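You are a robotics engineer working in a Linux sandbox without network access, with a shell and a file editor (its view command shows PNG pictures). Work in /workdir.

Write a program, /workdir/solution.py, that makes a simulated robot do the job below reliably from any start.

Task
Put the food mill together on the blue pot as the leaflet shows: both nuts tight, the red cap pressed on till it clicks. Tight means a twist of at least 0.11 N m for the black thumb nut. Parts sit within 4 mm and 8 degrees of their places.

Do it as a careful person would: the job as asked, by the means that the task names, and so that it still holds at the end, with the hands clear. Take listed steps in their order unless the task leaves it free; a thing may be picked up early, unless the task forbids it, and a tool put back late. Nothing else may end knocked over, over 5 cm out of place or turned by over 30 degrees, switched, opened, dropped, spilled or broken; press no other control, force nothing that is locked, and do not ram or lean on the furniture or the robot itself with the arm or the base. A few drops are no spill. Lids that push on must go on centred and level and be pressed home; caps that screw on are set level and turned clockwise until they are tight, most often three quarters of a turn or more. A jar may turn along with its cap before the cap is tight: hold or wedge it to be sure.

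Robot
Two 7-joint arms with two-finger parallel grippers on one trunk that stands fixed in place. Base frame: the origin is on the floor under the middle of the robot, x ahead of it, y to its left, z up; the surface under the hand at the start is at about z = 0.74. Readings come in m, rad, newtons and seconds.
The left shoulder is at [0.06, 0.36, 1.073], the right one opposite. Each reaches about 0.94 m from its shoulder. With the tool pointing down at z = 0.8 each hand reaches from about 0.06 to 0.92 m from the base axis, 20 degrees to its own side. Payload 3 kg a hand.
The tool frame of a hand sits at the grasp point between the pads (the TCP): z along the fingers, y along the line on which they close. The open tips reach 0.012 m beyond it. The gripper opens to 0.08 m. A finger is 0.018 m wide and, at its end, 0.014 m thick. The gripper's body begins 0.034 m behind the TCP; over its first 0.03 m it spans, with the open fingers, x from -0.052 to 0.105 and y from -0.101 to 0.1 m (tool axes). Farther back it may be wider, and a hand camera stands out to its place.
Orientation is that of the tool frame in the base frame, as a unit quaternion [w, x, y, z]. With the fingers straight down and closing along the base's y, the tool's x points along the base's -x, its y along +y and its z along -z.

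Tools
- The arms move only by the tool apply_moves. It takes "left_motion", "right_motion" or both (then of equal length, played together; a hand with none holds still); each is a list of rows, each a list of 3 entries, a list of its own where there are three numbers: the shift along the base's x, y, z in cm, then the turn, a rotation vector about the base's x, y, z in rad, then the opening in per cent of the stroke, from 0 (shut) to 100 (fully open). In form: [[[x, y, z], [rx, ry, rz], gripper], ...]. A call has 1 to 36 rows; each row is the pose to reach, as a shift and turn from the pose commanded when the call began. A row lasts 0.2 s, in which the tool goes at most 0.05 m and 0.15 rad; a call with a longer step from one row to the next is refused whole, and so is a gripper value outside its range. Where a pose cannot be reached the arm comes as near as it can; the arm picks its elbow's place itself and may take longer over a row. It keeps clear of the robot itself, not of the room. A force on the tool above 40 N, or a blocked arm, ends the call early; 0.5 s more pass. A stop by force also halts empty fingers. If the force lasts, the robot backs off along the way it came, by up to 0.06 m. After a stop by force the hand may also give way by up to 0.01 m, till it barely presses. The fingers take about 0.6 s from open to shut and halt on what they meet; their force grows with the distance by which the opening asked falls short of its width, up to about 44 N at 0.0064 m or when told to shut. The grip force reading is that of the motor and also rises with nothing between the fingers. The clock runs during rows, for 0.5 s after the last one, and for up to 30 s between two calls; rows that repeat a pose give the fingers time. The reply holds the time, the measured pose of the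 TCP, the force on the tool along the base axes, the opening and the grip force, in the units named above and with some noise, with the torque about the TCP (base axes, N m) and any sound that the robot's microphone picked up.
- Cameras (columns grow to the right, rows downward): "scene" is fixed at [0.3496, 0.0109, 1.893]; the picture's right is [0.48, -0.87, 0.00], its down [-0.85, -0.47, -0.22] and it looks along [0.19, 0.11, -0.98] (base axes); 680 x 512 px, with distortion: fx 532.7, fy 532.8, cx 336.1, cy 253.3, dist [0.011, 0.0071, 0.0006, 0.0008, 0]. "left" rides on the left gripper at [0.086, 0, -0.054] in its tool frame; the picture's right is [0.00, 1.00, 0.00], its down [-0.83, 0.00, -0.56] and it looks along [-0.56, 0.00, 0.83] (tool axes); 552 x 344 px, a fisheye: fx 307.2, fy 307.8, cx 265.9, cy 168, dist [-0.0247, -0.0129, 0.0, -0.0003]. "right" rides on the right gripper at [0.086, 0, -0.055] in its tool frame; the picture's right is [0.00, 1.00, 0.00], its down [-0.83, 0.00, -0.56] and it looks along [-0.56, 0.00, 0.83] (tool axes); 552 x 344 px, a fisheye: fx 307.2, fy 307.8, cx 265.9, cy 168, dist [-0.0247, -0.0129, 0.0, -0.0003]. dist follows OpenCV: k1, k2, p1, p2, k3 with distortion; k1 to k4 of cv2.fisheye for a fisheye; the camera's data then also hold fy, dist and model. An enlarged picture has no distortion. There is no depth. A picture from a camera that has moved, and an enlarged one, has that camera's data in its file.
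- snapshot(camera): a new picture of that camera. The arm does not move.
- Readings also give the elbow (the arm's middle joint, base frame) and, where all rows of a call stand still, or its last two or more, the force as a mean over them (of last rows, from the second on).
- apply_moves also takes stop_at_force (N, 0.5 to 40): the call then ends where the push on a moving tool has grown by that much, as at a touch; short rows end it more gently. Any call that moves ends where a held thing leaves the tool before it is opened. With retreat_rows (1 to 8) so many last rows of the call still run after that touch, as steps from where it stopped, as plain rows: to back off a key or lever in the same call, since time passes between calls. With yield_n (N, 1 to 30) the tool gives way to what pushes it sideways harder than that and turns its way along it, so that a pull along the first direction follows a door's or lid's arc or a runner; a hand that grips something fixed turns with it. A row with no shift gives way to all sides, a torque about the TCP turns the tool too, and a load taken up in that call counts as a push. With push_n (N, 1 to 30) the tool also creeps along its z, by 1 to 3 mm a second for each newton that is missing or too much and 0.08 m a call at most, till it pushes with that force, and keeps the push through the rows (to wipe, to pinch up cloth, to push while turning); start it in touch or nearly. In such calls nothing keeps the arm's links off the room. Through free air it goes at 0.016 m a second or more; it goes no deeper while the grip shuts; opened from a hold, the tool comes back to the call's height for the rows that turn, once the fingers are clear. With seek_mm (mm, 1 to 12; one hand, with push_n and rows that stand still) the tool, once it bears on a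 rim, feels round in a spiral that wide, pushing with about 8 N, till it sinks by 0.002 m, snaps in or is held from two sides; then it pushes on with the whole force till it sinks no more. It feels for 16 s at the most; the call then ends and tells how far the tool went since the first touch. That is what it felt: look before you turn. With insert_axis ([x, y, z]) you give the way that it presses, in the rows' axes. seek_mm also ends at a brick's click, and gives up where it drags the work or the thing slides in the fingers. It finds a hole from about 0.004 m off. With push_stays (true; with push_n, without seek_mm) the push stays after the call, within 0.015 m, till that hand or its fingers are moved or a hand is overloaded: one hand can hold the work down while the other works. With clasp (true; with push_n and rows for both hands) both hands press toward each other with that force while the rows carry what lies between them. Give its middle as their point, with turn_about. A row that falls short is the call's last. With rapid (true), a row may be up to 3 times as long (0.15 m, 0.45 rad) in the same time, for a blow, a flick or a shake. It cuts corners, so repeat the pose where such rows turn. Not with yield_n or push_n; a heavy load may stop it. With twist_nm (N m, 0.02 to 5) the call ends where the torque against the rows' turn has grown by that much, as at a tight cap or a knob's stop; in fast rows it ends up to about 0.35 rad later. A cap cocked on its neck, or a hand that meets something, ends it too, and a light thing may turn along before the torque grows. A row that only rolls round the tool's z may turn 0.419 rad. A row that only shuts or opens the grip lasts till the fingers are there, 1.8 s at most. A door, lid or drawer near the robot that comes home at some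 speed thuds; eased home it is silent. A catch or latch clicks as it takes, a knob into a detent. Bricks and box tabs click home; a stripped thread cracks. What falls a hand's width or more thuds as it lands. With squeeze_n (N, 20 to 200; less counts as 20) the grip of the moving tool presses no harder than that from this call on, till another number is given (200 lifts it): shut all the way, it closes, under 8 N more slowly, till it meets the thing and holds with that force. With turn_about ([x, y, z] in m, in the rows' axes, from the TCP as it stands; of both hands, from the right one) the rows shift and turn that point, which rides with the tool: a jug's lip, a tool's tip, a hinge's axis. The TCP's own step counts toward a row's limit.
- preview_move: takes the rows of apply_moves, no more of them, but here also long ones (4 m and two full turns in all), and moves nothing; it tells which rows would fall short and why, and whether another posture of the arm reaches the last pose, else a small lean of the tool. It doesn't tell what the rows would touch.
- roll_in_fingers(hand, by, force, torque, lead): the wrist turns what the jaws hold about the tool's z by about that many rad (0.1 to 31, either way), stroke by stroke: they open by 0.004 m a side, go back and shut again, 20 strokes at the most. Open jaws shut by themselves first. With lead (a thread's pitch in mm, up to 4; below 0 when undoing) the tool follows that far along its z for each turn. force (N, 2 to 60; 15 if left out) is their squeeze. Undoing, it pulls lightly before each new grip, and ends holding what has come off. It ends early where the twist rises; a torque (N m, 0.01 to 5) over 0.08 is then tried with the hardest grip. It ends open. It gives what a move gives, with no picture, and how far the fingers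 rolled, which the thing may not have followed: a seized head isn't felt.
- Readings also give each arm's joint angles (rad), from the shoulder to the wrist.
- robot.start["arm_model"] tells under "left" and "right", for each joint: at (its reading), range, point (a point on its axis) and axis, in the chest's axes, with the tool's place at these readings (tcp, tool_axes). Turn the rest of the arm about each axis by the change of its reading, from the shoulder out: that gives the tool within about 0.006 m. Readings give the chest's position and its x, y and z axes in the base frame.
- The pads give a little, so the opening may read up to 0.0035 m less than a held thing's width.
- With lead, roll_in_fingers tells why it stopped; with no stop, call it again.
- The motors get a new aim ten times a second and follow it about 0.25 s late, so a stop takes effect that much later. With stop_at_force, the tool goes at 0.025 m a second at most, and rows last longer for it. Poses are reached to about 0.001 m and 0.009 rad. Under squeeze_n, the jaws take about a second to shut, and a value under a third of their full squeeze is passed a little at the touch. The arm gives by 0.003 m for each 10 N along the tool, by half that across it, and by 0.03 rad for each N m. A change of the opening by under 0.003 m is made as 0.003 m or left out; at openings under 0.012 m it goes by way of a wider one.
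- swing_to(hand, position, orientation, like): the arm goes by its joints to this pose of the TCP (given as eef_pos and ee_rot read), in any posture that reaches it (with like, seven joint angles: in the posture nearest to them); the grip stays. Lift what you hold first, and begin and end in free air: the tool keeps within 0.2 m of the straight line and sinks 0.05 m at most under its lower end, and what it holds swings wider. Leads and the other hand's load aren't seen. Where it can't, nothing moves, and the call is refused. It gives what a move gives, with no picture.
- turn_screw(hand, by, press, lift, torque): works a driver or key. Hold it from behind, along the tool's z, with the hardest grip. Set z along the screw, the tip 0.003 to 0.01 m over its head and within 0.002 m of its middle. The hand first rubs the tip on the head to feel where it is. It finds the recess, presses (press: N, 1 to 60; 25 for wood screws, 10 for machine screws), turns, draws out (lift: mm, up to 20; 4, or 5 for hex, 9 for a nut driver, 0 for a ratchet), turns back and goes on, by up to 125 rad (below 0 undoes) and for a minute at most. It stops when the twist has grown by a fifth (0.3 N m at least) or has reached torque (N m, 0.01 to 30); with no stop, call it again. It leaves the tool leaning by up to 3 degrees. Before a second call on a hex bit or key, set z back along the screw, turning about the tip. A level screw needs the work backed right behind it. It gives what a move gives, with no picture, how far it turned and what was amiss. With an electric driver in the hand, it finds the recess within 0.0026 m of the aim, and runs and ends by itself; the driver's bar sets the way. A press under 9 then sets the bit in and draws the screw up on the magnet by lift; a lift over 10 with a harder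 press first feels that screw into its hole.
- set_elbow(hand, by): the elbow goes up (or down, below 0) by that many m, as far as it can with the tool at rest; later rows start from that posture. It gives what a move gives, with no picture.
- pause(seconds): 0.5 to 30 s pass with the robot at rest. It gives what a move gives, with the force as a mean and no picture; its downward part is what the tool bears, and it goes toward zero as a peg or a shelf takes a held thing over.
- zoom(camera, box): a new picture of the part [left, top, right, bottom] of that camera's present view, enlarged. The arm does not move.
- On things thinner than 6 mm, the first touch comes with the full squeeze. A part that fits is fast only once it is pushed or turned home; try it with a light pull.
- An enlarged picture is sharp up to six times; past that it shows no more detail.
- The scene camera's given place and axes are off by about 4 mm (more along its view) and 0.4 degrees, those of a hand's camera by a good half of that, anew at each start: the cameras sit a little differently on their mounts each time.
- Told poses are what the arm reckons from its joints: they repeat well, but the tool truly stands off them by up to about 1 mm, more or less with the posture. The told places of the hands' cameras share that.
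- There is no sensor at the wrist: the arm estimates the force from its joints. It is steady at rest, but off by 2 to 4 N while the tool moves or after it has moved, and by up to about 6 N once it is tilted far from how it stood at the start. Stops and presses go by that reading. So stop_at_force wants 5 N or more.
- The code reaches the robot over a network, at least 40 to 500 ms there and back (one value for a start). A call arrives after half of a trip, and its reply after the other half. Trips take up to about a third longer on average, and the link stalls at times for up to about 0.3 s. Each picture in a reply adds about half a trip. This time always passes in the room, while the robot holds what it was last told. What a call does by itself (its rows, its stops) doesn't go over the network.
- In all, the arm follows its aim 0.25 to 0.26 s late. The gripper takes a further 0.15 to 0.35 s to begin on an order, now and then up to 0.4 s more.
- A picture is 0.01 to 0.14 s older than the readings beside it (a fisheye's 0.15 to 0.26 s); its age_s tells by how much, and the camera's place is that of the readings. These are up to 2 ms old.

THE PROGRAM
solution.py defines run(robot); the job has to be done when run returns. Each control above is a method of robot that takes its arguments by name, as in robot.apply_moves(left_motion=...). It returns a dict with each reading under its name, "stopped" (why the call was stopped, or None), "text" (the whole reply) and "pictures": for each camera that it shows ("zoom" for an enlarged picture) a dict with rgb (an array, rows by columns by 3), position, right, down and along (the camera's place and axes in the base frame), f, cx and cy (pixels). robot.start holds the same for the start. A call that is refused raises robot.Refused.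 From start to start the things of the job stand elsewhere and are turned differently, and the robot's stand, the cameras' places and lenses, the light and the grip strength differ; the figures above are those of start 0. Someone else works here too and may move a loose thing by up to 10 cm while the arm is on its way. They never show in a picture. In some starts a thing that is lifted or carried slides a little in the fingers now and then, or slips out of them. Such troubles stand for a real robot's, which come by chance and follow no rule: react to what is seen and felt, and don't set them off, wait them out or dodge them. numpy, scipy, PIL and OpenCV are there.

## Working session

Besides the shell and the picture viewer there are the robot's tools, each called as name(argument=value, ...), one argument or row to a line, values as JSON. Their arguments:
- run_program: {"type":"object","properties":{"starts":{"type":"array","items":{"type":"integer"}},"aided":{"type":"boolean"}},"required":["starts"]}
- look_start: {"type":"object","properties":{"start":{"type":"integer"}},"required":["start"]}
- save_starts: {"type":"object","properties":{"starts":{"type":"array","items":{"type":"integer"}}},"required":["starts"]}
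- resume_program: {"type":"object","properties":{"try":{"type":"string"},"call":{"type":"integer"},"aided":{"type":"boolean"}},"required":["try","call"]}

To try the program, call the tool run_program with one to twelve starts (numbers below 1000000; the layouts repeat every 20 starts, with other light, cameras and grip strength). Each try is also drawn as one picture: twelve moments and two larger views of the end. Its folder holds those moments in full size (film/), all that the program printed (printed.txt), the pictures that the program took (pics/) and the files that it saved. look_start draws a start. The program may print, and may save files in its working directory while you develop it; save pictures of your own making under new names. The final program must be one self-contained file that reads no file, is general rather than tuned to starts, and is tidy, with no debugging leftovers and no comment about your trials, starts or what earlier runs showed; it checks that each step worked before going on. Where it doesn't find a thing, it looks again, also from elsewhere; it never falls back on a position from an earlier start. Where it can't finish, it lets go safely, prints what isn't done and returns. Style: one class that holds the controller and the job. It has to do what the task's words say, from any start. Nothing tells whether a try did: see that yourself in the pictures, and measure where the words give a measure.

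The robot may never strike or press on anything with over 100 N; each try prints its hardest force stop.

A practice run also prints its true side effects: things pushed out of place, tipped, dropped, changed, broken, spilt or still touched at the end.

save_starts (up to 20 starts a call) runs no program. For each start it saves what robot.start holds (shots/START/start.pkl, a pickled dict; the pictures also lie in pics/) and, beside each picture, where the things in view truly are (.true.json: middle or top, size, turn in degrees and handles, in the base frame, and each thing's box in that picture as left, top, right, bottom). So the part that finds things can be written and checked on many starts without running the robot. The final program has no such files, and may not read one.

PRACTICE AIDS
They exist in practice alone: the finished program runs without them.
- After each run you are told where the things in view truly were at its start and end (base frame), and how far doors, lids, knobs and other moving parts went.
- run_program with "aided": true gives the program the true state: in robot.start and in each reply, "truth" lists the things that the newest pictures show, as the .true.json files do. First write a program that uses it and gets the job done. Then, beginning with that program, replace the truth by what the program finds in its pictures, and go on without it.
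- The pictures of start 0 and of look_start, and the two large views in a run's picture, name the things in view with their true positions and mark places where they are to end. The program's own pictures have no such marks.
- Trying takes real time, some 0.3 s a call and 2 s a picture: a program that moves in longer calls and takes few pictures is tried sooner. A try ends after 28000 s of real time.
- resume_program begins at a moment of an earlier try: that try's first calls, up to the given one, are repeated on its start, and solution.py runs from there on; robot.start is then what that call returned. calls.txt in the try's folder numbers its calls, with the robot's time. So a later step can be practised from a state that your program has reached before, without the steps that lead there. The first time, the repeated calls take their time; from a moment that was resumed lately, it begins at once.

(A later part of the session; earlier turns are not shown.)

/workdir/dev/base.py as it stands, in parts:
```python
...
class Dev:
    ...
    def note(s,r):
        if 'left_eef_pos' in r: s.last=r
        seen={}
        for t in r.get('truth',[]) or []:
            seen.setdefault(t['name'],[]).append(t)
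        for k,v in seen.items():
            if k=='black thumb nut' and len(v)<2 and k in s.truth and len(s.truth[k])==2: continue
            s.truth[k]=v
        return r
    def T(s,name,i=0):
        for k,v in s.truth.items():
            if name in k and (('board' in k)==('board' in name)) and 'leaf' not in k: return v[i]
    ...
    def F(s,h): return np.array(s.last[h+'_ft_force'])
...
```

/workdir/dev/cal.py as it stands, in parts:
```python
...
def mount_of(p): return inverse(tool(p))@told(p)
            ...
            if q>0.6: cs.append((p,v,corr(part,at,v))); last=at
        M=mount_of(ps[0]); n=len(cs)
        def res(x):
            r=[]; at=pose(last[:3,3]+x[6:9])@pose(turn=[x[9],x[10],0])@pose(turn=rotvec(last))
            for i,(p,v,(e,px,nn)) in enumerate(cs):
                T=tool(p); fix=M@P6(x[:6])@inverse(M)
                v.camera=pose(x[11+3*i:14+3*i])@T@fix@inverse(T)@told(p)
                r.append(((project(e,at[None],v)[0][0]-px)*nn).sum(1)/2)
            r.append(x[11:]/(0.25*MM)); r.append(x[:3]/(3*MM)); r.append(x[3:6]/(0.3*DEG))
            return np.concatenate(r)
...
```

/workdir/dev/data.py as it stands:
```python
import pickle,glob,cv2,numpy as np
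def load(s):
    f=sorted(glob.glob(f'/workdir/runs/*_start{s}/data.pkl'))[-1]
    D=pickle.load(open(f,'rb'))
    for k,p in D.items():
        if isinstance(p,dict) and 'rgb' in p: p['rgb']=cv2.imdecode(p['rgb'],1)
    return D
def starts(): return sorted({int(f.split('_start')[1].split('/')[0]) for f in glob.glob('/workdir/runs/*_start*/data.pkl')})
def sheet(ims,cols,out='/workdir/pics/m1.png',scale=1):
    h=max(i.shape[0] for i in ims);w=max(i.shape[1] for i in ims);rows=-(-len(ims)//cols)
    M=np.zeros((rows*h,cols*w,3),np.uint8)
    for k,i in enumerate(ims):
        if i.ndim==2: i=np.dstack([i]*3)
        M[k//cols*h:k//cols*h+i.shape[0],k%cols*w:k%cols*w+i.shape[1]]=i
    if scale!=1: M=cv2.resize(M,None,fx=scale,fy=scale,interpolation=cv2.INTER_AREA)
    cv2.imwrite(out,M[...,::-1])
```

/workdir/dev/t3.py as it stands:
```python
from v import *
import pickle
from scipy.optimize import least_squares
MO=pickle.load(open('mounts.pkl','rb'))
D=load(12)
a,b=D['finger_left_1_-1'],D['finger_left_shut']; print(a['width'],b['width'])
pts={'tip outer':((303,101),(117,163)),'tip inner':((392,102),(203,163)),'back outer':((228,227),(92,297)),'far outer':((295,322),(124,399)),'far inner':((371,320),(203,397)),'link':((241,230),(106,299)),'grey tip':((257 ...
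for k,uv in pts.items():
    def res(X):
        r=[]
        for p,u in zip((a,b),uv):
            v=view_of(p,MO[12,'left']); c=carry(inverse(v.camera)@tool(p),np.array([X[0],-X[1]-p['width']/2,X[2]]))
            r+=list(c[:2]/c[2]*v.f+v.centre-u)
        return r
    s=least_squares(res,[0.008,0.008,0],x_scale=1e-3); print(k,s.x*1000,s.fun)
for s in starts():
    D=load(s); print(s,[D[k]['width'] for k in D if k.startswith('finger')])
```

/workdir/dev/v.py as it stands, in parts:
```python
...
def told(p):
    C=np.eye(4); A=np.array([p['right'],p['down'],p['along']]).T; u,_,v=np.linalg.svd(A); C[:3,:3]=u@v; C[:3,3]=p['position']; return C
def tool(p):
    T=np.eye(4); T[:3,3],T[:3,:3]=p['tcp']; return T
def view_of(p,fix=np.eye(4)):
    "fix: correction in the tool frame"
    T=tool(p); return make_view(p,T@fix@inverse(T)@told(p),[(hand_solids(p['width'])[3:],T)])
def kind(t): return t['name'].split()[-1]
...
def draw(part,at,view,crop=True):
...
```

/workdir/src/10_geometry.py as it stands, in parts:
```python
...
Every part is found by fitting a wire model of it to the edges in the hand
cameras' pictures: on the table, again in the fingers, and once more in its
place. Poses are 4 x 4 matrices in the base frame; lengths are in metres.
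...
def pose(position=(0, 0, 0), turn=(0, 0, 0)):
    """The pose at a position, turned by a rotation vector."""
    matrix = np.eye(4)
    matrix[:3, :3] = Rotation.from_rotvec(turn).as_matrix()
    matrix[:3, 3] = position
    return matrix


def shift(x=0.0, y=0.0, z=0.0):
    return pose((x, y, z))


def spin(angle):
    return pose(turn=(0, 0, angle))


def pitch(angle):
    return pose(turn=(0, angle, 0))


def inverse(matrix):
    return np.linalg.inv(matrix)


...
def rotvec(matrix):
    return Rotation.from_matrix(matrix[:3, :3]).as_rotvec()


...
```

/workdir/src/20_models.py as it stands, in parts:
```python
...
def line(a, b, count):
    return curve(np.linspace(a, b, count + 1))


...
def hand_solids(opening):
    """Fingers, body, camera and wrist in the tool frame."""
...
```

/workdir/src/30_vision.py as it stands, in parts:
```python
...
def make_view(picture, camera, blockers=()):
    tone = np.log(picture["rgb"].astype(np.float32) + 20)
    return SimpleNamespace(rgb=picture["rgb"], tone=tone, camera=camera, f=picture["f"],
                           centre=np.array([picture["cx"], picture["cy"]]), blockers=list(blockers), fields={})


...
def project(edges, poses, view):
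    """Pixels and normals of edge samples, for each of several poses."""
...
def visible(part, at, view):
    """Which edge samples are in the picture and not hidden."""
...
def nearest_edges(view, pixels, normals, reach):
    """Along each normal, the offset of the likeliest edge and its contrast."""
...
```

```bash
cd /workdir/dev && cat > t5.py <<'E'
from v import *
import pickle
for s in range(0,20,3):
    S=pickle.load(open(f'/workdir/shots/{s}/start.pkl','rb'))
    for h in ('left','right'):
        q=S[h+'_ee_rot']; T=np.eye(4); T[:3,:3]=Rotation.from_quat([*q[1:],q[0]]).as_matrix(); T[:3,3]=S[h+'_eef_pos']
        M=inverse(T)@told(S['pictures'][h]); print(s,h,M[:3,3]*1000,rotvec(M)/DEG, np.arctan2(-M[0,2],M[2,2])/DEG, S['pictures'][h]['f'],S['pictures'][h]['cx'],S['pictures'][h]['cy'])
print(S['left_eef_pos'],S['left_ee_rot'],[repr(float(x)) for x in S['pictures']['left']['position']])
for s in starts():
    D=load(s)
    for h in ('left','right'):
        Ms=np.array([inverse(tool(p))@told(p) for k,p in D.items() if isinstance(p,dict) and p.get('hand')==h and not k.startswith(('survey','finger'))])
        print(s,h,np.median(Ms[:,:3,3],0)*1000,Ms[:,:3,3].std(0)*1000,np.median(np.arctan2(-Ms[:,0,2],Ms[:,2,2])/DEG).round(3))
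E
python3 t5.py
```

```text
0 left [ 86.21   0.1  -54.93] [-26.89 -26.79  86.98] 34.273393186687656 307.2 265.9 168.0
0 right [ 85.2    0.17 -54.5 ] [-26.82 -26.77  87.08] 34.20815555817403 307.2 265.9 168.0
3 left [ 84.9   0.1 -55.5] [-26.8  -26.76  86.99] 34.195389634823364 307.2 265.9 168.0
3 right [ 85.91  -0.64 -54.33] [-26.9  -26.73  86.97] 34.24495034257534 307.2 265.9 168.0
6 left [ 85.1   0.3 -55.6] [-26.82 -26.72  87.13] 34.174789981634646 307.2 265.9 168.0
6 right [ 86.2   -0.39 -54.6 ] [-26.82 -26.77  87.13] 34.20021704204742 307.2 265.9 168.0
9 left [ 85.6    0.97 -55.2 ] [-26.76 -26.87  87.07] 34.23668586299133 307.2 265.9 168.0
9 right [ 85.3  -0.8 -55. ] [-26.81 -26.84  87.03] 34.25266355339747 307.2 265.9 168.0
12 left [ 86.19  -0.41 -55.67] [-26.81 -26.82  87.04] 34.23342064235709 307.2 265.9 168.0
12 right [ 85.3    0.52 -54.8 ] [-26.82 -26.83  87.02] 34.254227219382614 307.2 265.9 168.0
15 left [ 85.7  -0.5 -55.3] [-26.85 -26.84  87.21] 34.26208879255271 307.2 265.9 168.0
15 right [ 85.81   0.87 -54.83] [-26.85 -26.88  87.26] 34.28767084204073 307.2 265.9 168.0
18 left [ 85.3    0.11 -55.5 ] [-26.77 -26.86  86.94] 34.24612267424706 307.2 265.9 168.0
18 right [ 86.2  -0.5 -54.5] [-26.81 -26.89  86.97] 34.28603384719192 307.2 265.9 168.0
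[0.659, 0.1459, 1.1058] [0.0, 0.0, 1.0, 0.001] ['0.5737', '0.1459', '1.1613']
0 left [ 86.07   0.18 -55.38] [0.2  0.39 0.12] 34.194
0 right [ 85.16  -0.02 -54.7 ] [0.23 0.23 0.1 ] 34.246
3 left [ 85.21   0.31 -55.56] [0.41 0.25 0.2 ] 34.184
3 right [ 86.1   -0.24 -54.67] [0.32 0.4  0.17] 34.192
6 left [ 85.08   0.24 -55.57] [0.28 0.45 0.12] 34.164
6 right [ 86.16  -0.1  -54.7 ] [0.31 0.45 0.15] 34.206
7 left [ 85.95   0.45 -55.43] [0.27 0.33 0.16] 34.172
7 right [ 85.34  -0.49 -54.67] [0.38 0.38 0.2 ] 34.17
9 left [ 85.62   0.54 -55.43] [0.41 0.2  0.19] 34.225
9 right [ 85.47  -0.52 -54.63] [0.48 0.18 0.19] 34.185
11 left [ 85.36   0.64 -55.65] [0.51 0.22 0.16] 34.261
11 right [ 85.94  -0.7  -54.64] [0.38 0.17 0.12] 34.304
12 left [ 86.11  -0.32 -55.5 ] [0.43 0.44 0.21] 34.267
12 right [ 85.2    0.22 -54.7 ] [0.37 0.4  0.2 ] 34.191
14 left [ 85.16  -0.25 -55.5 ] [0.25 0.5  0.21] 34.206
14 right [ 86.32   0.47 -54.58] [0.15 0.47 0.14] 34.206
16 left [ 85.91  -0.27 -55.28] [0.27 0.23 0.12] 34.22
16 right [ 85.46   0.29 -54.61] [0.25 0.19 0.22] 34.247
32 left [ 85.68  -0.5  -55.45] [0.46 0.34 0.2 ] 34.224
32 right [ 85.5    0.56 -54.53] [0.41 0.28 0.21] 34.12
```

```bash
cd /workdir/dev && cat > t5.py <<'E'
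from v import *
for s in starts():
    D=load(s)
    for h in ('left','right'):
        ps=[p for k,p in D.items() if isinstance(p,dict) and p.get('hand')==h and not k.startswith(('survey','finger'))]
        A=np.vstack([np.c_[p['tcp'][1],np.eye(3)] for p in ps]); b=np.concatenate([p['position']-p['tcp'][0] for p in ps])
        A2=np.vstack([A,np.c_[np.eye(3),np.zeros((3,3))]*0.3]); b2=np.r_[b,np.array([.08565,0,-.055])*0.3]
        x=np.linalg.lstsq(A2,b2,rcond=None)[0]; r=(A@x-b).reshape(-1,3)*1000
        print(s,h,len(ps),x[:3]*1000,x[3:]*1000,r.std(0))
D=load(12)
for k,p in D.items():
    if isinstance(p,dict) and p.get('hand')=='left':
        print(k,(p['position']-p['tcp'][0]-p['tcp'][1]@[.08565,0,-.055])*1000, rotvec(told(p)@inverse(tool(p)@pitch(-34.22*DEG)@spin(np.pi/2)))/DEG)
E
python3 t5.py
```

```text
0 left 18 [ 85.6    0.11 -54.97] [-0.52  0.17  0.39] [0.17 0.26 0.12]
0 right 9 [ 85.55   0.06 -55.  ] [ 0.36  0.16 -0.34] [0.2  0.13 0.1 ]
3 left 9 [ 85.53  -0.15 -55.06] [0.53 0.3  0.37] [0.22 0.21 0.2 ]
3 right 30 [ 85.59  -0.03 -54.59] [-0.45 -0.5   0.1 ] [0.14 0.2  0.16]
6 left 15 [ 85.62  -0.02 -55.02] [0.68 0.09 0.54] [0.17 0.27 0.12]
6 right 24 [ 85.65  -0.01 -54.65] [-0.53 -0.45  0.03] [0.17 0.18 0.17]
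7 left 15 [ 85.55   0.09 -54.95] [-0.26  0.56  0.48] [0.17 0.15 0.16]
7 right 24 [ 85.66   0.04 -54.44] [ 0.58 -0.38  0.2 ] [0.17 0.19 0.18]
9 left 15 [ 85.54  -0.12 -54.98] [0.03 0.72 0.51] [0.12 0.09 0.19]
9 right 12 [ 85.62   0.24 -54.96] [ 0.53 -0.73 -0.3 ] [0.14 0.15 0.19]
11 left 18 [ 85.62  -0.07 -54.95] [0.27 0.79 0.74] [0.17 0.22 0.16]
11 right 9 [ 85.77  -0.09 -55.01] [ 0.33 -0.62 -0.41] [0.15 0.11 0.12]
12 left 30 [ 85.57  -0.05 -54.29] [-0.72 -0.16  1.23] [0.18 0.21 0.16]
12 right 21 [ 85.7   -0.03 -54.98] [ 0.29  0.67 -0.26] [0.14 0.2  0.16]
14 left 18 [ 85.83   0.01 -54.93] [ 0.78 -0.32  0.62] [0.11 0.19 0.21]
14 right 9 [ 85.58   0.25 -54.99] [-0.69 -0.47 -0.37] [0.16 0.13 0.14]
16 left 12 [ 85.55  -0.04 -54.98] [-0.42 -0.17  0.29] [0.16 0.16 0.12]
16 right 27 [ 85.54   0.08 -54.36] [0.   0.31 0.25] [0.14 0.2  0.2 ]
32 left 30 [ 85.64  -0.   -54.37] [-0.27 -0.62  1.11] [0.18 0.17 0.2 ]
32 right 21 [ 85.61   0.05 -54.65] [-0.25  0.61 -0.12] [0.15 0.15 0.19]
survey_left_0 [-0.81  0.03  0.71] [-0.08 -0.   -0.  ]
survey_left_1 [-1.31 -0.27  0.57] [-0.06 -0.16 -0.04]
finger_left_1_-1 [-1.41 -0.27  0.67] [-0.07 -0.17 -0.04]
finger_left_1_1 [-1.51 -0.27  0.67] [-0.07 -0.17 -0.04]
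survey_left_2 [-0.96 -0.13  0.69] [-0.02 -0.12 -0.01]
survey_left_3 [-0.55 -0.14  0.53] [-0.05  0.03  0.  ]
survey_left_4 [-0.38 -0.26  0.44] [-0.03  0.01 -0.05]
survey_left_5 [-0.58 -0.41  0.54] [-0.03 -0.    0.07]
survey_left_6 [-0.85 -0.06  0.12] [-0.01 -0.07 -0.07]
survey_left_7 [-0.95 -0.07  0.32] [-0.08 -0.06  0.04]
survey_left_8 [-0.86 -0.46  1.09] [-0.05 -0.08  0.01]
finger_left_shut [-0.62 -0.46  0.93] [-0.04  0.01  0.02]
pot0_0 [-0.58 -0.17  0.57] [-0.02 -0.01  0.01]
pot0_1 [-0.7  -0.23  0.67] [-0.12  0.03 -0.02]
hopper1_0 [-0.71 -0.34  0.47] [-0.13 -0.09 -0.01]
hopper1_1 [-0.67 -0.11  0.78] [-0.15  0.01  0.  ]
paddle3_0 [-0.64  0.23  0.45] [-0.1  -0.12 -0.09]
paddle3_1 [-0.4  -0.17  0.59] [-0.07 -0.    0.05]
paddle3_2 [-0.4  -0.17  0.59] [-0.07 -0.    0.04]
bar5_0 [-0.87 -0.71  0.83] [-0.05 -0.05 -0.04]
bar5_1 [-0.82 -0.04  0.65] [-0.13 -0.1  -0.02]
crank6_0 [-0.41 -0.32  0.7 ] [-0.04 -0.02 -0.06]
crank6_1 [-0.59 -0.11  0.71] [-0.07  0.01 -0.07]
crank6_2 [-0.58  0.15  0.76] [-0.14 -0.02  0.08]
nut7_0 [-0.86 -0.57  0.63] [ 0.01 -0.01  0.07]
nut7_1 [-0.68 -0.1   0.57] [-0.13 -0.05 -0.05]
nut7_2 [-0.48 -0.2   0.67] [-0.11 -0.06 -0.06]
nut8_0 [-0.92 -0.39  0.4 ] [-0.06 -0.03 -0.03]
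nut8_1 [-0.34 -0.08  0.29] [-0.   -0.08 -0.09]
nut8_2 [-0.79 -0.44  0.39] [ 0.02 -0.08  0.01]
cal_left_0 [-0.91 -0.1   0.45] [-0.12 -0.05 -0.05]
cal_left_1 [-0.96 -0.29  0.47] [-0.08  0.03  0.04]
cal_left_2 [-0.49 -0.15  0.5 ] [-0.02 -0.09 -0.06]
cal_left_3 [-0.59 -0.41  0.49] [-0.07  0.03 -0.07]
cal_left_4 [-0.79 -0.34  0.29] [-0.05  0.03 -0.01]
cal_left_5 [-0.89 -0.39  0.5 ] [-0.06 -0.04  0.03]
cal_left_6 [-0.57 -0.37  0.4 ] [-0.05 -0.07  0.03]
cal_left_7 [-1.07 -0.15  0.42] [-0.15 -0.02  0.05]
cal_left_8 [-0.64  0.25  0.43] [-0.12 -0.04 -0.09]
cal_left_9 [-0.49 -0.21  0.4 ] [ 0.   -0.04  0.02]
cal_left_10 [-0.62  0.18  0.52] [-0.11  0.02  0.02]
cal_left_11 [-1.1  -0.66  0.24] [-0.01 -0.15  0.01]
```

```bash
cd /workdir/dev && python3 - <<'E'
import re
s=open('v.py').read()
s=s.replace('''    T=tool(p); return make_view(p,T@fix@inverse(T)@told(p),[(hand_solids(p['width'])[3:],T)])''','''    T=tool(p); return make_view(p,T@fix@MOUNT,[(hand_solids(p['width'])[3:],T)])''')
s=s.replace("def view_of","MOUNT=shift(.08565,0,-.055)@pitch(-34.22*DEG)@spin(np.pi/2)\ndef view_of")
open('v.py','w').write(s)
s=open('cal.py').read()
s=s.replace("M=mount_of(ps[0])","M=MOUNT").replace("T@fix@inverse(T)@told(p)","T@fix@MOUNT")
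open('cal.py','w').write(s)
E
python3 cal.py; python3 t3.py | head -8
```

```text
3 right 12 pos [-1.13  0.23  1.03] rot [-0.08 -0.09 -0.06] sd [0.4  0.37 0.36] [0.07 0.13 0.17] disc err [-0.22  0.66  1.05] 9.0 9 view sd 0.19 rms 0.13
6 right 12 pos [-4.04  0.45  2.84] rot [ 0.02 -0.04 -0.14] sd [0.43 0.39 0.33] [0.08 0.14 0.19] disc err [-0.63  0.95 -0.39] 0.43 0 view sd 0.25 rms 0.29
7 right 12 pos [-0.5  -0.06 -0.67] rot [ 0.13  0.32 -0.25] sd [0.47 0.35 0.31] [0.07 0.16 0.21] disc err [ 0.15 -0.34 -0.09] 0.07 0 view sd 0.3 rms 0.16
12 left 12 pos [ 0.92  2.94 -0.03] rot [-0.01  0.12  0.04] sd [0.44 0.38 0.34] [0.07 0.14 0.18] disc err [0.9  0.21 0.39] 0.19 0 view sd 0.17 rms 0.14
12 right 12 pos [-1.13 -0.51  1.47] rot [ 0.03  0.08 -0.31] sd [0.45 0.37 0.36] [0.07 0.15 0.21] disc err [ 0.18 -0.88 -0.18] 0.17 0 view sd 0.19 rms 0.2
16 right 12 pos [-3.1  -1.87  0.99] rot [ 0.14  0.07 -0.14] sd [0.42 0.35 0.31] [0.07 0.14 0.19] disc err [-0.08 -0.17  0.09] 0.11 0 view sd 0.12 rms 0.19
32 left 12 pos [ 3.06  1.83 -0.37] rot [-0.11  0.19 -0.37] sd [0.5  0.41 0.38] [0.08 0.16 0.22] disc err [ 0.48 -0.49  0.32] 0.23 0 view sd 0.21 rms 0.23
32 right 12 pos [1.76 0.42 3.55] rot [-0.37  0.1  -0.02] sd [0.43 0.42 0.4 ] [0.08 0.14 0.18] disc err [ 0.96  0.84 -0.51] 0.14 0 view sd 0.21 rms 0.19
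0.08 0.0081
tip outer [ 8.18  9.29 10.38] [ 0.    0.96 -0.   -0.89]
tip inner [ 5.93  0.44 12.17] [ 0.    0.42 -0.   -0.39]
back outer [ 9.03  9.29 -5.58] [ 0.    0.49 -0.   -0.46]
far outer [-8.08  7.89 -5.86] [ 0.    0.56 -0.   -0.52]
far inner [-8.55 -0.01 -5.42] [ 0.    0.63 -0.   -0.59]
link [ 8.86  8.02 -5.73] [-0.   -0.11  0.    0.1 ]
grey tip [ 8.29 14.26 10.02] [ 0.    0.89 -0.   -0.83]
```

```bash
cd /workdir/dev && cat > fing.py <<'E'
from v import *
import pickle
from scipy.optimize import least_squares
MO=pickle.load(open('mounts.pkl','rb'))
L0=np.array([[(8.2,1.5,10.4),(8.2,8.7,10.4)],[(8.3,9.9,10.1),(8.3,13.6,10.0)],[(8.2,9.3,9.6),(9.0,9.3,-5)],[(9,1.7,-5.6),(9,8.6,-5.6)],[(-8.3,0.7,-5.6),(-8.1,7.2,-5.8)],[(8,8,-5.7),(-7.4,7.9,-5.85)],[(8.3,14.26,9.2),(9.6,13.7,-5)]],float)
N=[7,4,12,6,7,12,12]
def edges(L,w):
    e=np.vstack([line(a,b,n) for (a,b),n in zip(L,N)])+[0,w/2,0,0,0,0,0]
    return np.vstack([e,e*[1,-1,1,1,-1,1,1]])
def fshape(L,w):
    e=edges(L,w); return SimpleNamespace(edges=e,solids=[],cloud=e[:,:3],middle=np.zeros(3),radius=0.01)
sets={}
for s in starts():
    D=load(s)
    for h in ('left','right'):
        ps=[p for k,p in D.items() if k.startswith('finger_'+h)]
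        sets[s,h]=ps[:2]+[ps[-1] if 'finger_%s_shut'%h not in D else D['finger_%s_shut'%h]]
keys=list(sets); L=L0.copy(); fix={}
def V(p,F): return make_view(p,F@MOUNT)
for k in keys:
    ps=sets[k][:2]; vs=[V(p,np.eye(4)) for p in ps]
    at,q=fit(fshape(L,ps[0]['width']),np.eye(4),vs,[6*MM]*3+[0.2*DEG]*3,frame=MOUNT,tries=6000); fix[k]=inverse(at)
    print(k,round(q,2),((fix[k]@MOUNT)[:3,3]-MOUNT[:3,3])*1000, ((MO[k]@MOUNT)[:3,3]-MOUNT[:3,3])*1000 if k in MO else '')
def six(F):
    d=inverse(MOUNT)@F@MOUNT; return np.r_[d[:3,3],rotvec(d)]
def mk(x): return MOUNT@pose(x[:3],x[3:])@inverse(MOUNT)
for it in range(3):
    obs=[]
    for i,k in enumerate(keys):
        for p in sets[k]:
            v=V(p,fix[k]); sh=fshape(L,p['width']); vis=visible(sh,np.eye(4),v)
            px,n=project(sh.edges[vis],np.eye(4)[None],v); off,c=nearest_edges(v,px[0],n[0],[5,3,2.5][it]); ok=c>0.06
            obs.append((i,p['width'],v,np.flatnonzero(vis)[ok],(px[0]+n[0]*off[:,None])[ok],n[0][ok]))
    def res(x):
        Lx=L0+x[:L0.size].reshape(L0.shape); m=x[L0.size:].reshape(-1,6)*1e-3; r=[x[:L0.size]/0.5]
        for i,w,v,idx,px,n in obs:
            v.camera=mk(m[i])@MOUNT
            r.append(((project(edges(Lx,w)[idx],np.eye(4)[None],v)[0][0]-px)*n).sum(1)/1.5)
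        for i,k in enumerate(keys):
            if k in MO: r.append((m[i]-six(MO[k]))/np.r_[[0.15*MM]*3,[0.06*DEG]*3])
            else: r.append(m[i]/np.r_[[3*MM]*3,[0.2*DEG]*3])
        return np.concatenate(r)
    x0=np.r_[(L-L0).ravel(),np.concatenate([six(fix[k]) for k in keys])*1e3]
    sol=least_squares(res,x0,loss='soft_l1',max_nfev=8); x=sol.x
    L=L0+x[:L0.size].reshape(L0.shape)
    for i,k in enumerate(keys): fix[k]=mk(x[L0.size:].reshape(-1,6)[i]*1e-3)
    print('med',np.median(np.abs(sol.fun))*1.5)
print(L.round(2).tolist())
for k in keys:
    ps=sets[k][:2]; vs=[V(p,np.eye(4)) for p in ps]
    at,q=fit(fshape(L,ps[0]['width']),np.eye(4),vs,[6*MM]*3+[0.2*DEG]*3,frame=MOUNT,tries=6000); F=inverse(at)
    print(k,round(q,2),six(fix[k])[:3]*1000,six(fix[k])[3:]/DEG,'quick-joint',(six(F)-six(fix[k]))[:3]*1000,(six(F)-six(fix[k]))[3:]/DEG, 'at tcp vs handeye',(F@inverse(MO[k]))[:3,3]*1000 if k in MO else '')
pickle.dump(fix,open('mounts2.pkl','wb'))
sheet([draw(fshape(L,p['width']),np.eye(4),V(p,fix[k])) for k in [(12,'left'),(3,'right')] for p in sets[k]],3)
E
python3 fing.py
```

```text
(0, 'left') 0.78 [ 2.22 -2.5  -3.94] 
(0, 'right') 0.72 [-1.14 -1.06  2.78] 
(3, 'left') 0.82 [ 1.99 -0.52 -3.19] 
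(3, 'right') 0.81 [-1.7   0.15  1.47] [-1.13  0.23  1.03]
(6, 'left') 0.75 [-1.87 -0.14  1.36] 
(6, 'right') 0.68 [-4.56  0.81  3.3 ] [-4.04  0.45  2.84]
(7, 'left') 0.79 [ 0.1  -1.47  1.45] 
(7, 'right') 0.83 [-0.58  0.62 -0.43] [-0.5  -0.06 -0.67]
(9, 'left') 0.82 [ 3.76 -1.08 -4.1 ] 
(9, 'right') 0.82 [-0.92  1.31  0.9 ] 
(11, 'left') 0.78 [-1.63  1.13  0.01] 
(11, 'right') 0.79 [ 3.13  1.28 -2.63] 
(12, 'left') 0.89 [0.36 3.16 0.17] [ 0.92  2.94 -0.03]
(12, 'right') 0.81 [-1.82 -0.24  1.52] [-1.13 -0.51  1.47]
(14, 'left') 0.78 [ 1.04 -0.71 -0.7 ] 
(14, 'right') 0.8 [-1.91  1.06  1.46] 
(16, 'left') 0.82 [ 2.17  1.93 -2.93] 
(16, 'right') 0.82 [-3.19 -1.76  1.54] [-3.1  -1.87  0.99]
(32, 'left') 0.76 [ 2.36  2.32 -0.65] [ 3.06  1.83 -0.37]
(32, 'right') 0.84 [0.87 0.91 2.34] [1.76 0.42 3.55]
med 0.34371894090070865
med 0.3058050380244704
med 0.29515048218305023
[[[8.01, 1.5, 10.36], [8.05, 8.7, 10.54]], [[8.32, 9.9, 10.3], [8.31, 13.6, 10.26]], [[8.88, 9.45, 9.6], [9.11, 9.37, -5.01]], [[8.95, 1.7, -5.38], [9.06, 8.6, -5.49]], [[-8.14, 0.7, -5.6], [-8.02, 7.2, -5.84]], [[8.01, 8.02, -5.87], [-7.4, 8.01, -5.88]], [[8.83, 14.29, 9.22], [8.91, 14.39, -4.99]]]
(0, 'left') 0.96 [-2.59  0.04 -4.86] [-0.06 -0.05 -0.14] quick-joint [ 0.12  0.09 -0.08] [ 0.06 -0.05  0.02] at tcp vs handeye 
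(0, 'right') 0.92 [-1.2  -0.82  2.57] [-0.01 -0.02 -0.25] quick-joint [0.13 0.05 0.01] [ 0.02 -0.05  0.05] at tcp vs handeye 
(3, 'left') 0.99 [-0.47 -0.2  -4.15] [-0.03  0.02  0.16] quick-joint [-0.03  0.01  0.02] [-0.    0.01 -0.02] at tcp vs handeye 
(3, 'right') 1.0 [0.23 0.21 1.83] [-0.04 -0.12 -0.23] quick-joint [-0.1   0.02 -0.  ] [ 0.01  0.04 -0.01] at tcp vs handeye [-0.03  0.04  0.42]
(6, 'left') 0.94 [-0.33  0.63  1.77] [0.03 0.11 0.06] quick-joint [ 0.17 -0.03  0.  ] [-0.01 -0.07  0.02] at tcp vs handeye 
(6, 'right') 0.9 [0.88 1.78 4.89] [ 0.01 -0.11 -0.26] quick-joint [-0.07  0.01  0.05] [-0.01  0.02  0.02] at tcp vs handeye [-0.24  0.35  0.21]
(7, 'left') 1.0 [-1.69 -1.07  0.64] [ 0.12  0.03 -0.18] quick-joint [ 0.28 -0.08  0.07] [-0.06 -0.12  0.05] at tcp vs handeye 
(7, 'right') 0.99 [ 0.31  0.63 -0.52] [ 0.13  0.2  -0.  ] quick-joint [ 0.31 -0.15  0.1 ] [-0.11 -0.14  0.07] at tcp vs handeye [ 0.24  0.04 -0.1 ]
(9, 'left') 1.0 [-1.19 -1.27 -5.82] [-0.13  0.01 -0.05] quick-joint [ 0.12  0.13 -0.09] [ 0.08 -0.05  0.02] at tcp vs handeye 
(9, 'right') 1.0 [ 1.4  -0.06  0.91] [-0.01  0.    0.06] quick-joint [-0.12  0.03 -0.03] [ 0.01  0.05 -0.02] at tcp vs handeye 
(11, 'left') 0.94 [1.44 0.94 0.62] [-0.09 -0.18  0.01] quick-joint [-0.3   0.12 -0.05] [ 0.06  0.13 -0.06] at tcp vs handeye 
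(11, 'right') 0.97 [ 1.22 -1.38 -4.36] [ 0.04 -0.01 -0.14] quick-joint [ 0.07 -0.01  0.05] [-0.03 -0.03  0.03] at tcp vs handeye 
(12, 'left') 1.0 [ 2.86 -0.75 -0.48] [ 0.    0.11 -0.07] quick-joint [0.3  0.02 0.03] [ 0.01 -0.12  0.04] at tcp vs handeye [-0.05  0.04  0.09]
(12, 'right') 1.0 [-0.18  0.3   1.87] [ 0.02 -0.05 -0.15] quick-joint [-0.05  0.05  0.02] [0.02 0.01 0.01] at tcp vs handeye [-0.21 -0.03 -0.07]
(14, 'left') 0.99 [-0.54 -0.83 -1.51] [-0.04 -0.09  0.06] quick-joint [-0.14  0.03 -0.04] [ 0.02  0.06 -0.03] at tcp vs handeye 
(14, 'right') 1.0 [1.03 0.49 1.93] [ 0.02 -0.   -0.11] quick-joint [-0.   -0.02 -0.02] [-0.    0.    0.01] at tcp vs handeye 
(16, 'left') 0.99 [ 1.93 -0.45 -4.02] [-0.   -0.06 -0.14] quick-joint [0.02 0.01 0.  ] [ 0.   -0.01  0.  ] at tcp vs handeye 
(16, 'right') 0.99 [-1.71  1.82  2.58] [ 0.19 -0.01 -0.02] quick-joint [-0.06 -0.22  0.1 ] [-0.14  0.02  0.02] at tcp vs handeye [ 0.18 -0.09  0.19]
(32, 'left') 0.97 [ 1.83 -2.15 -2.15] [-0.16  0.16 -0.25] quick-joint [ 0.52  0.29 -0.12] [ 0.17 -0.21  0.11] at tcp vs handeye [-0.12 -0.05 -0.29]
(32, 'right') 0.96 [ 0.61 -2.98  1.29] [-0.43  0.1  -0.22] quick-joint [ 0.35  0.59 -0.27] [ 0.37 -0.16  0.05] at tcp vs handeye [-0.07  0.39 -0.89]
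```

View /workdir/pics/m1.png

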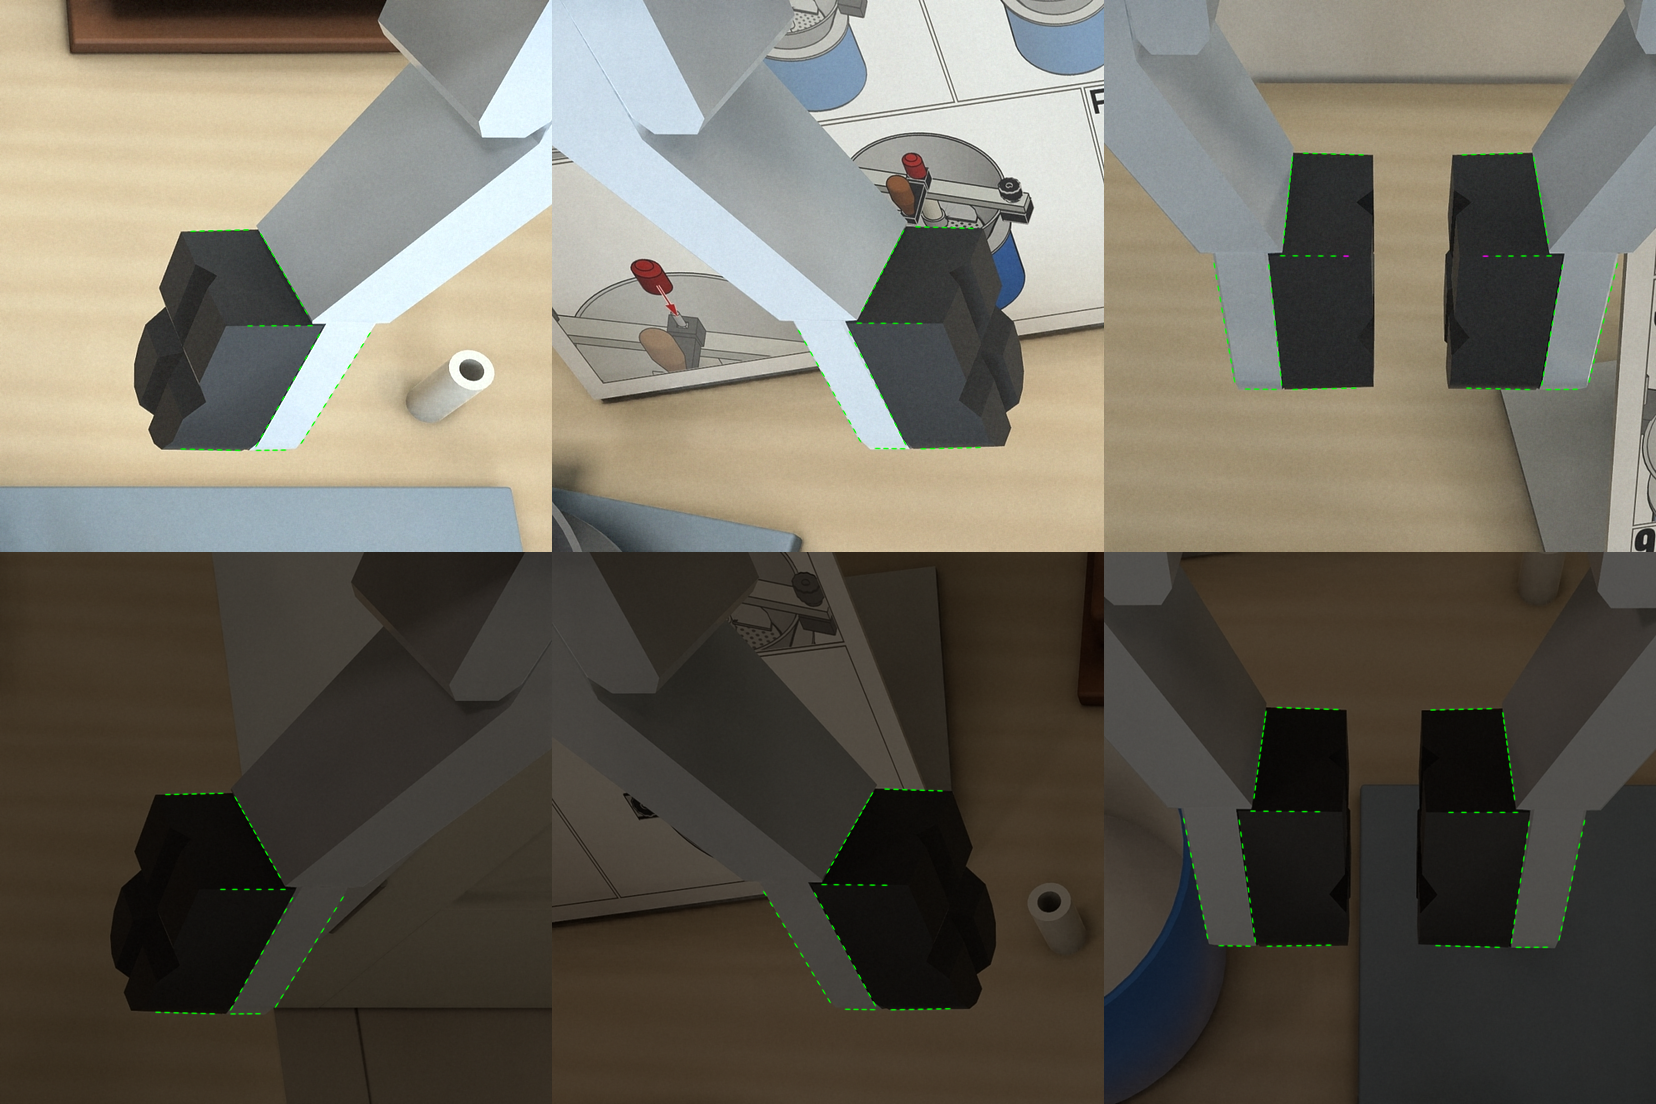

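```bash
cd /workdir/dev && cat >> v.py <<'E'
import pickle,os
FIX=pickle.load(open('/workdir/dev/mounts2.pkl','rb'))
def vw(s,p): return view_of(p,FIX[s,p['hand']])
E
cat > t6.py <<'E'
from v import *
ims=[]
for s,names in ((12,['crank','nut','cap']),(16,['crank','nut','paddle'])):
    D=load(s)
    for n in names:
        k=[k for k,t in enumerate(D['things']) if kind(t)==n][0]
        ims.append(D[f'{n}{k}_2']['rgb'][::-1,::-1])
sheet(ims,3)
E
python3 t6.py
```

```text
(no output)
```

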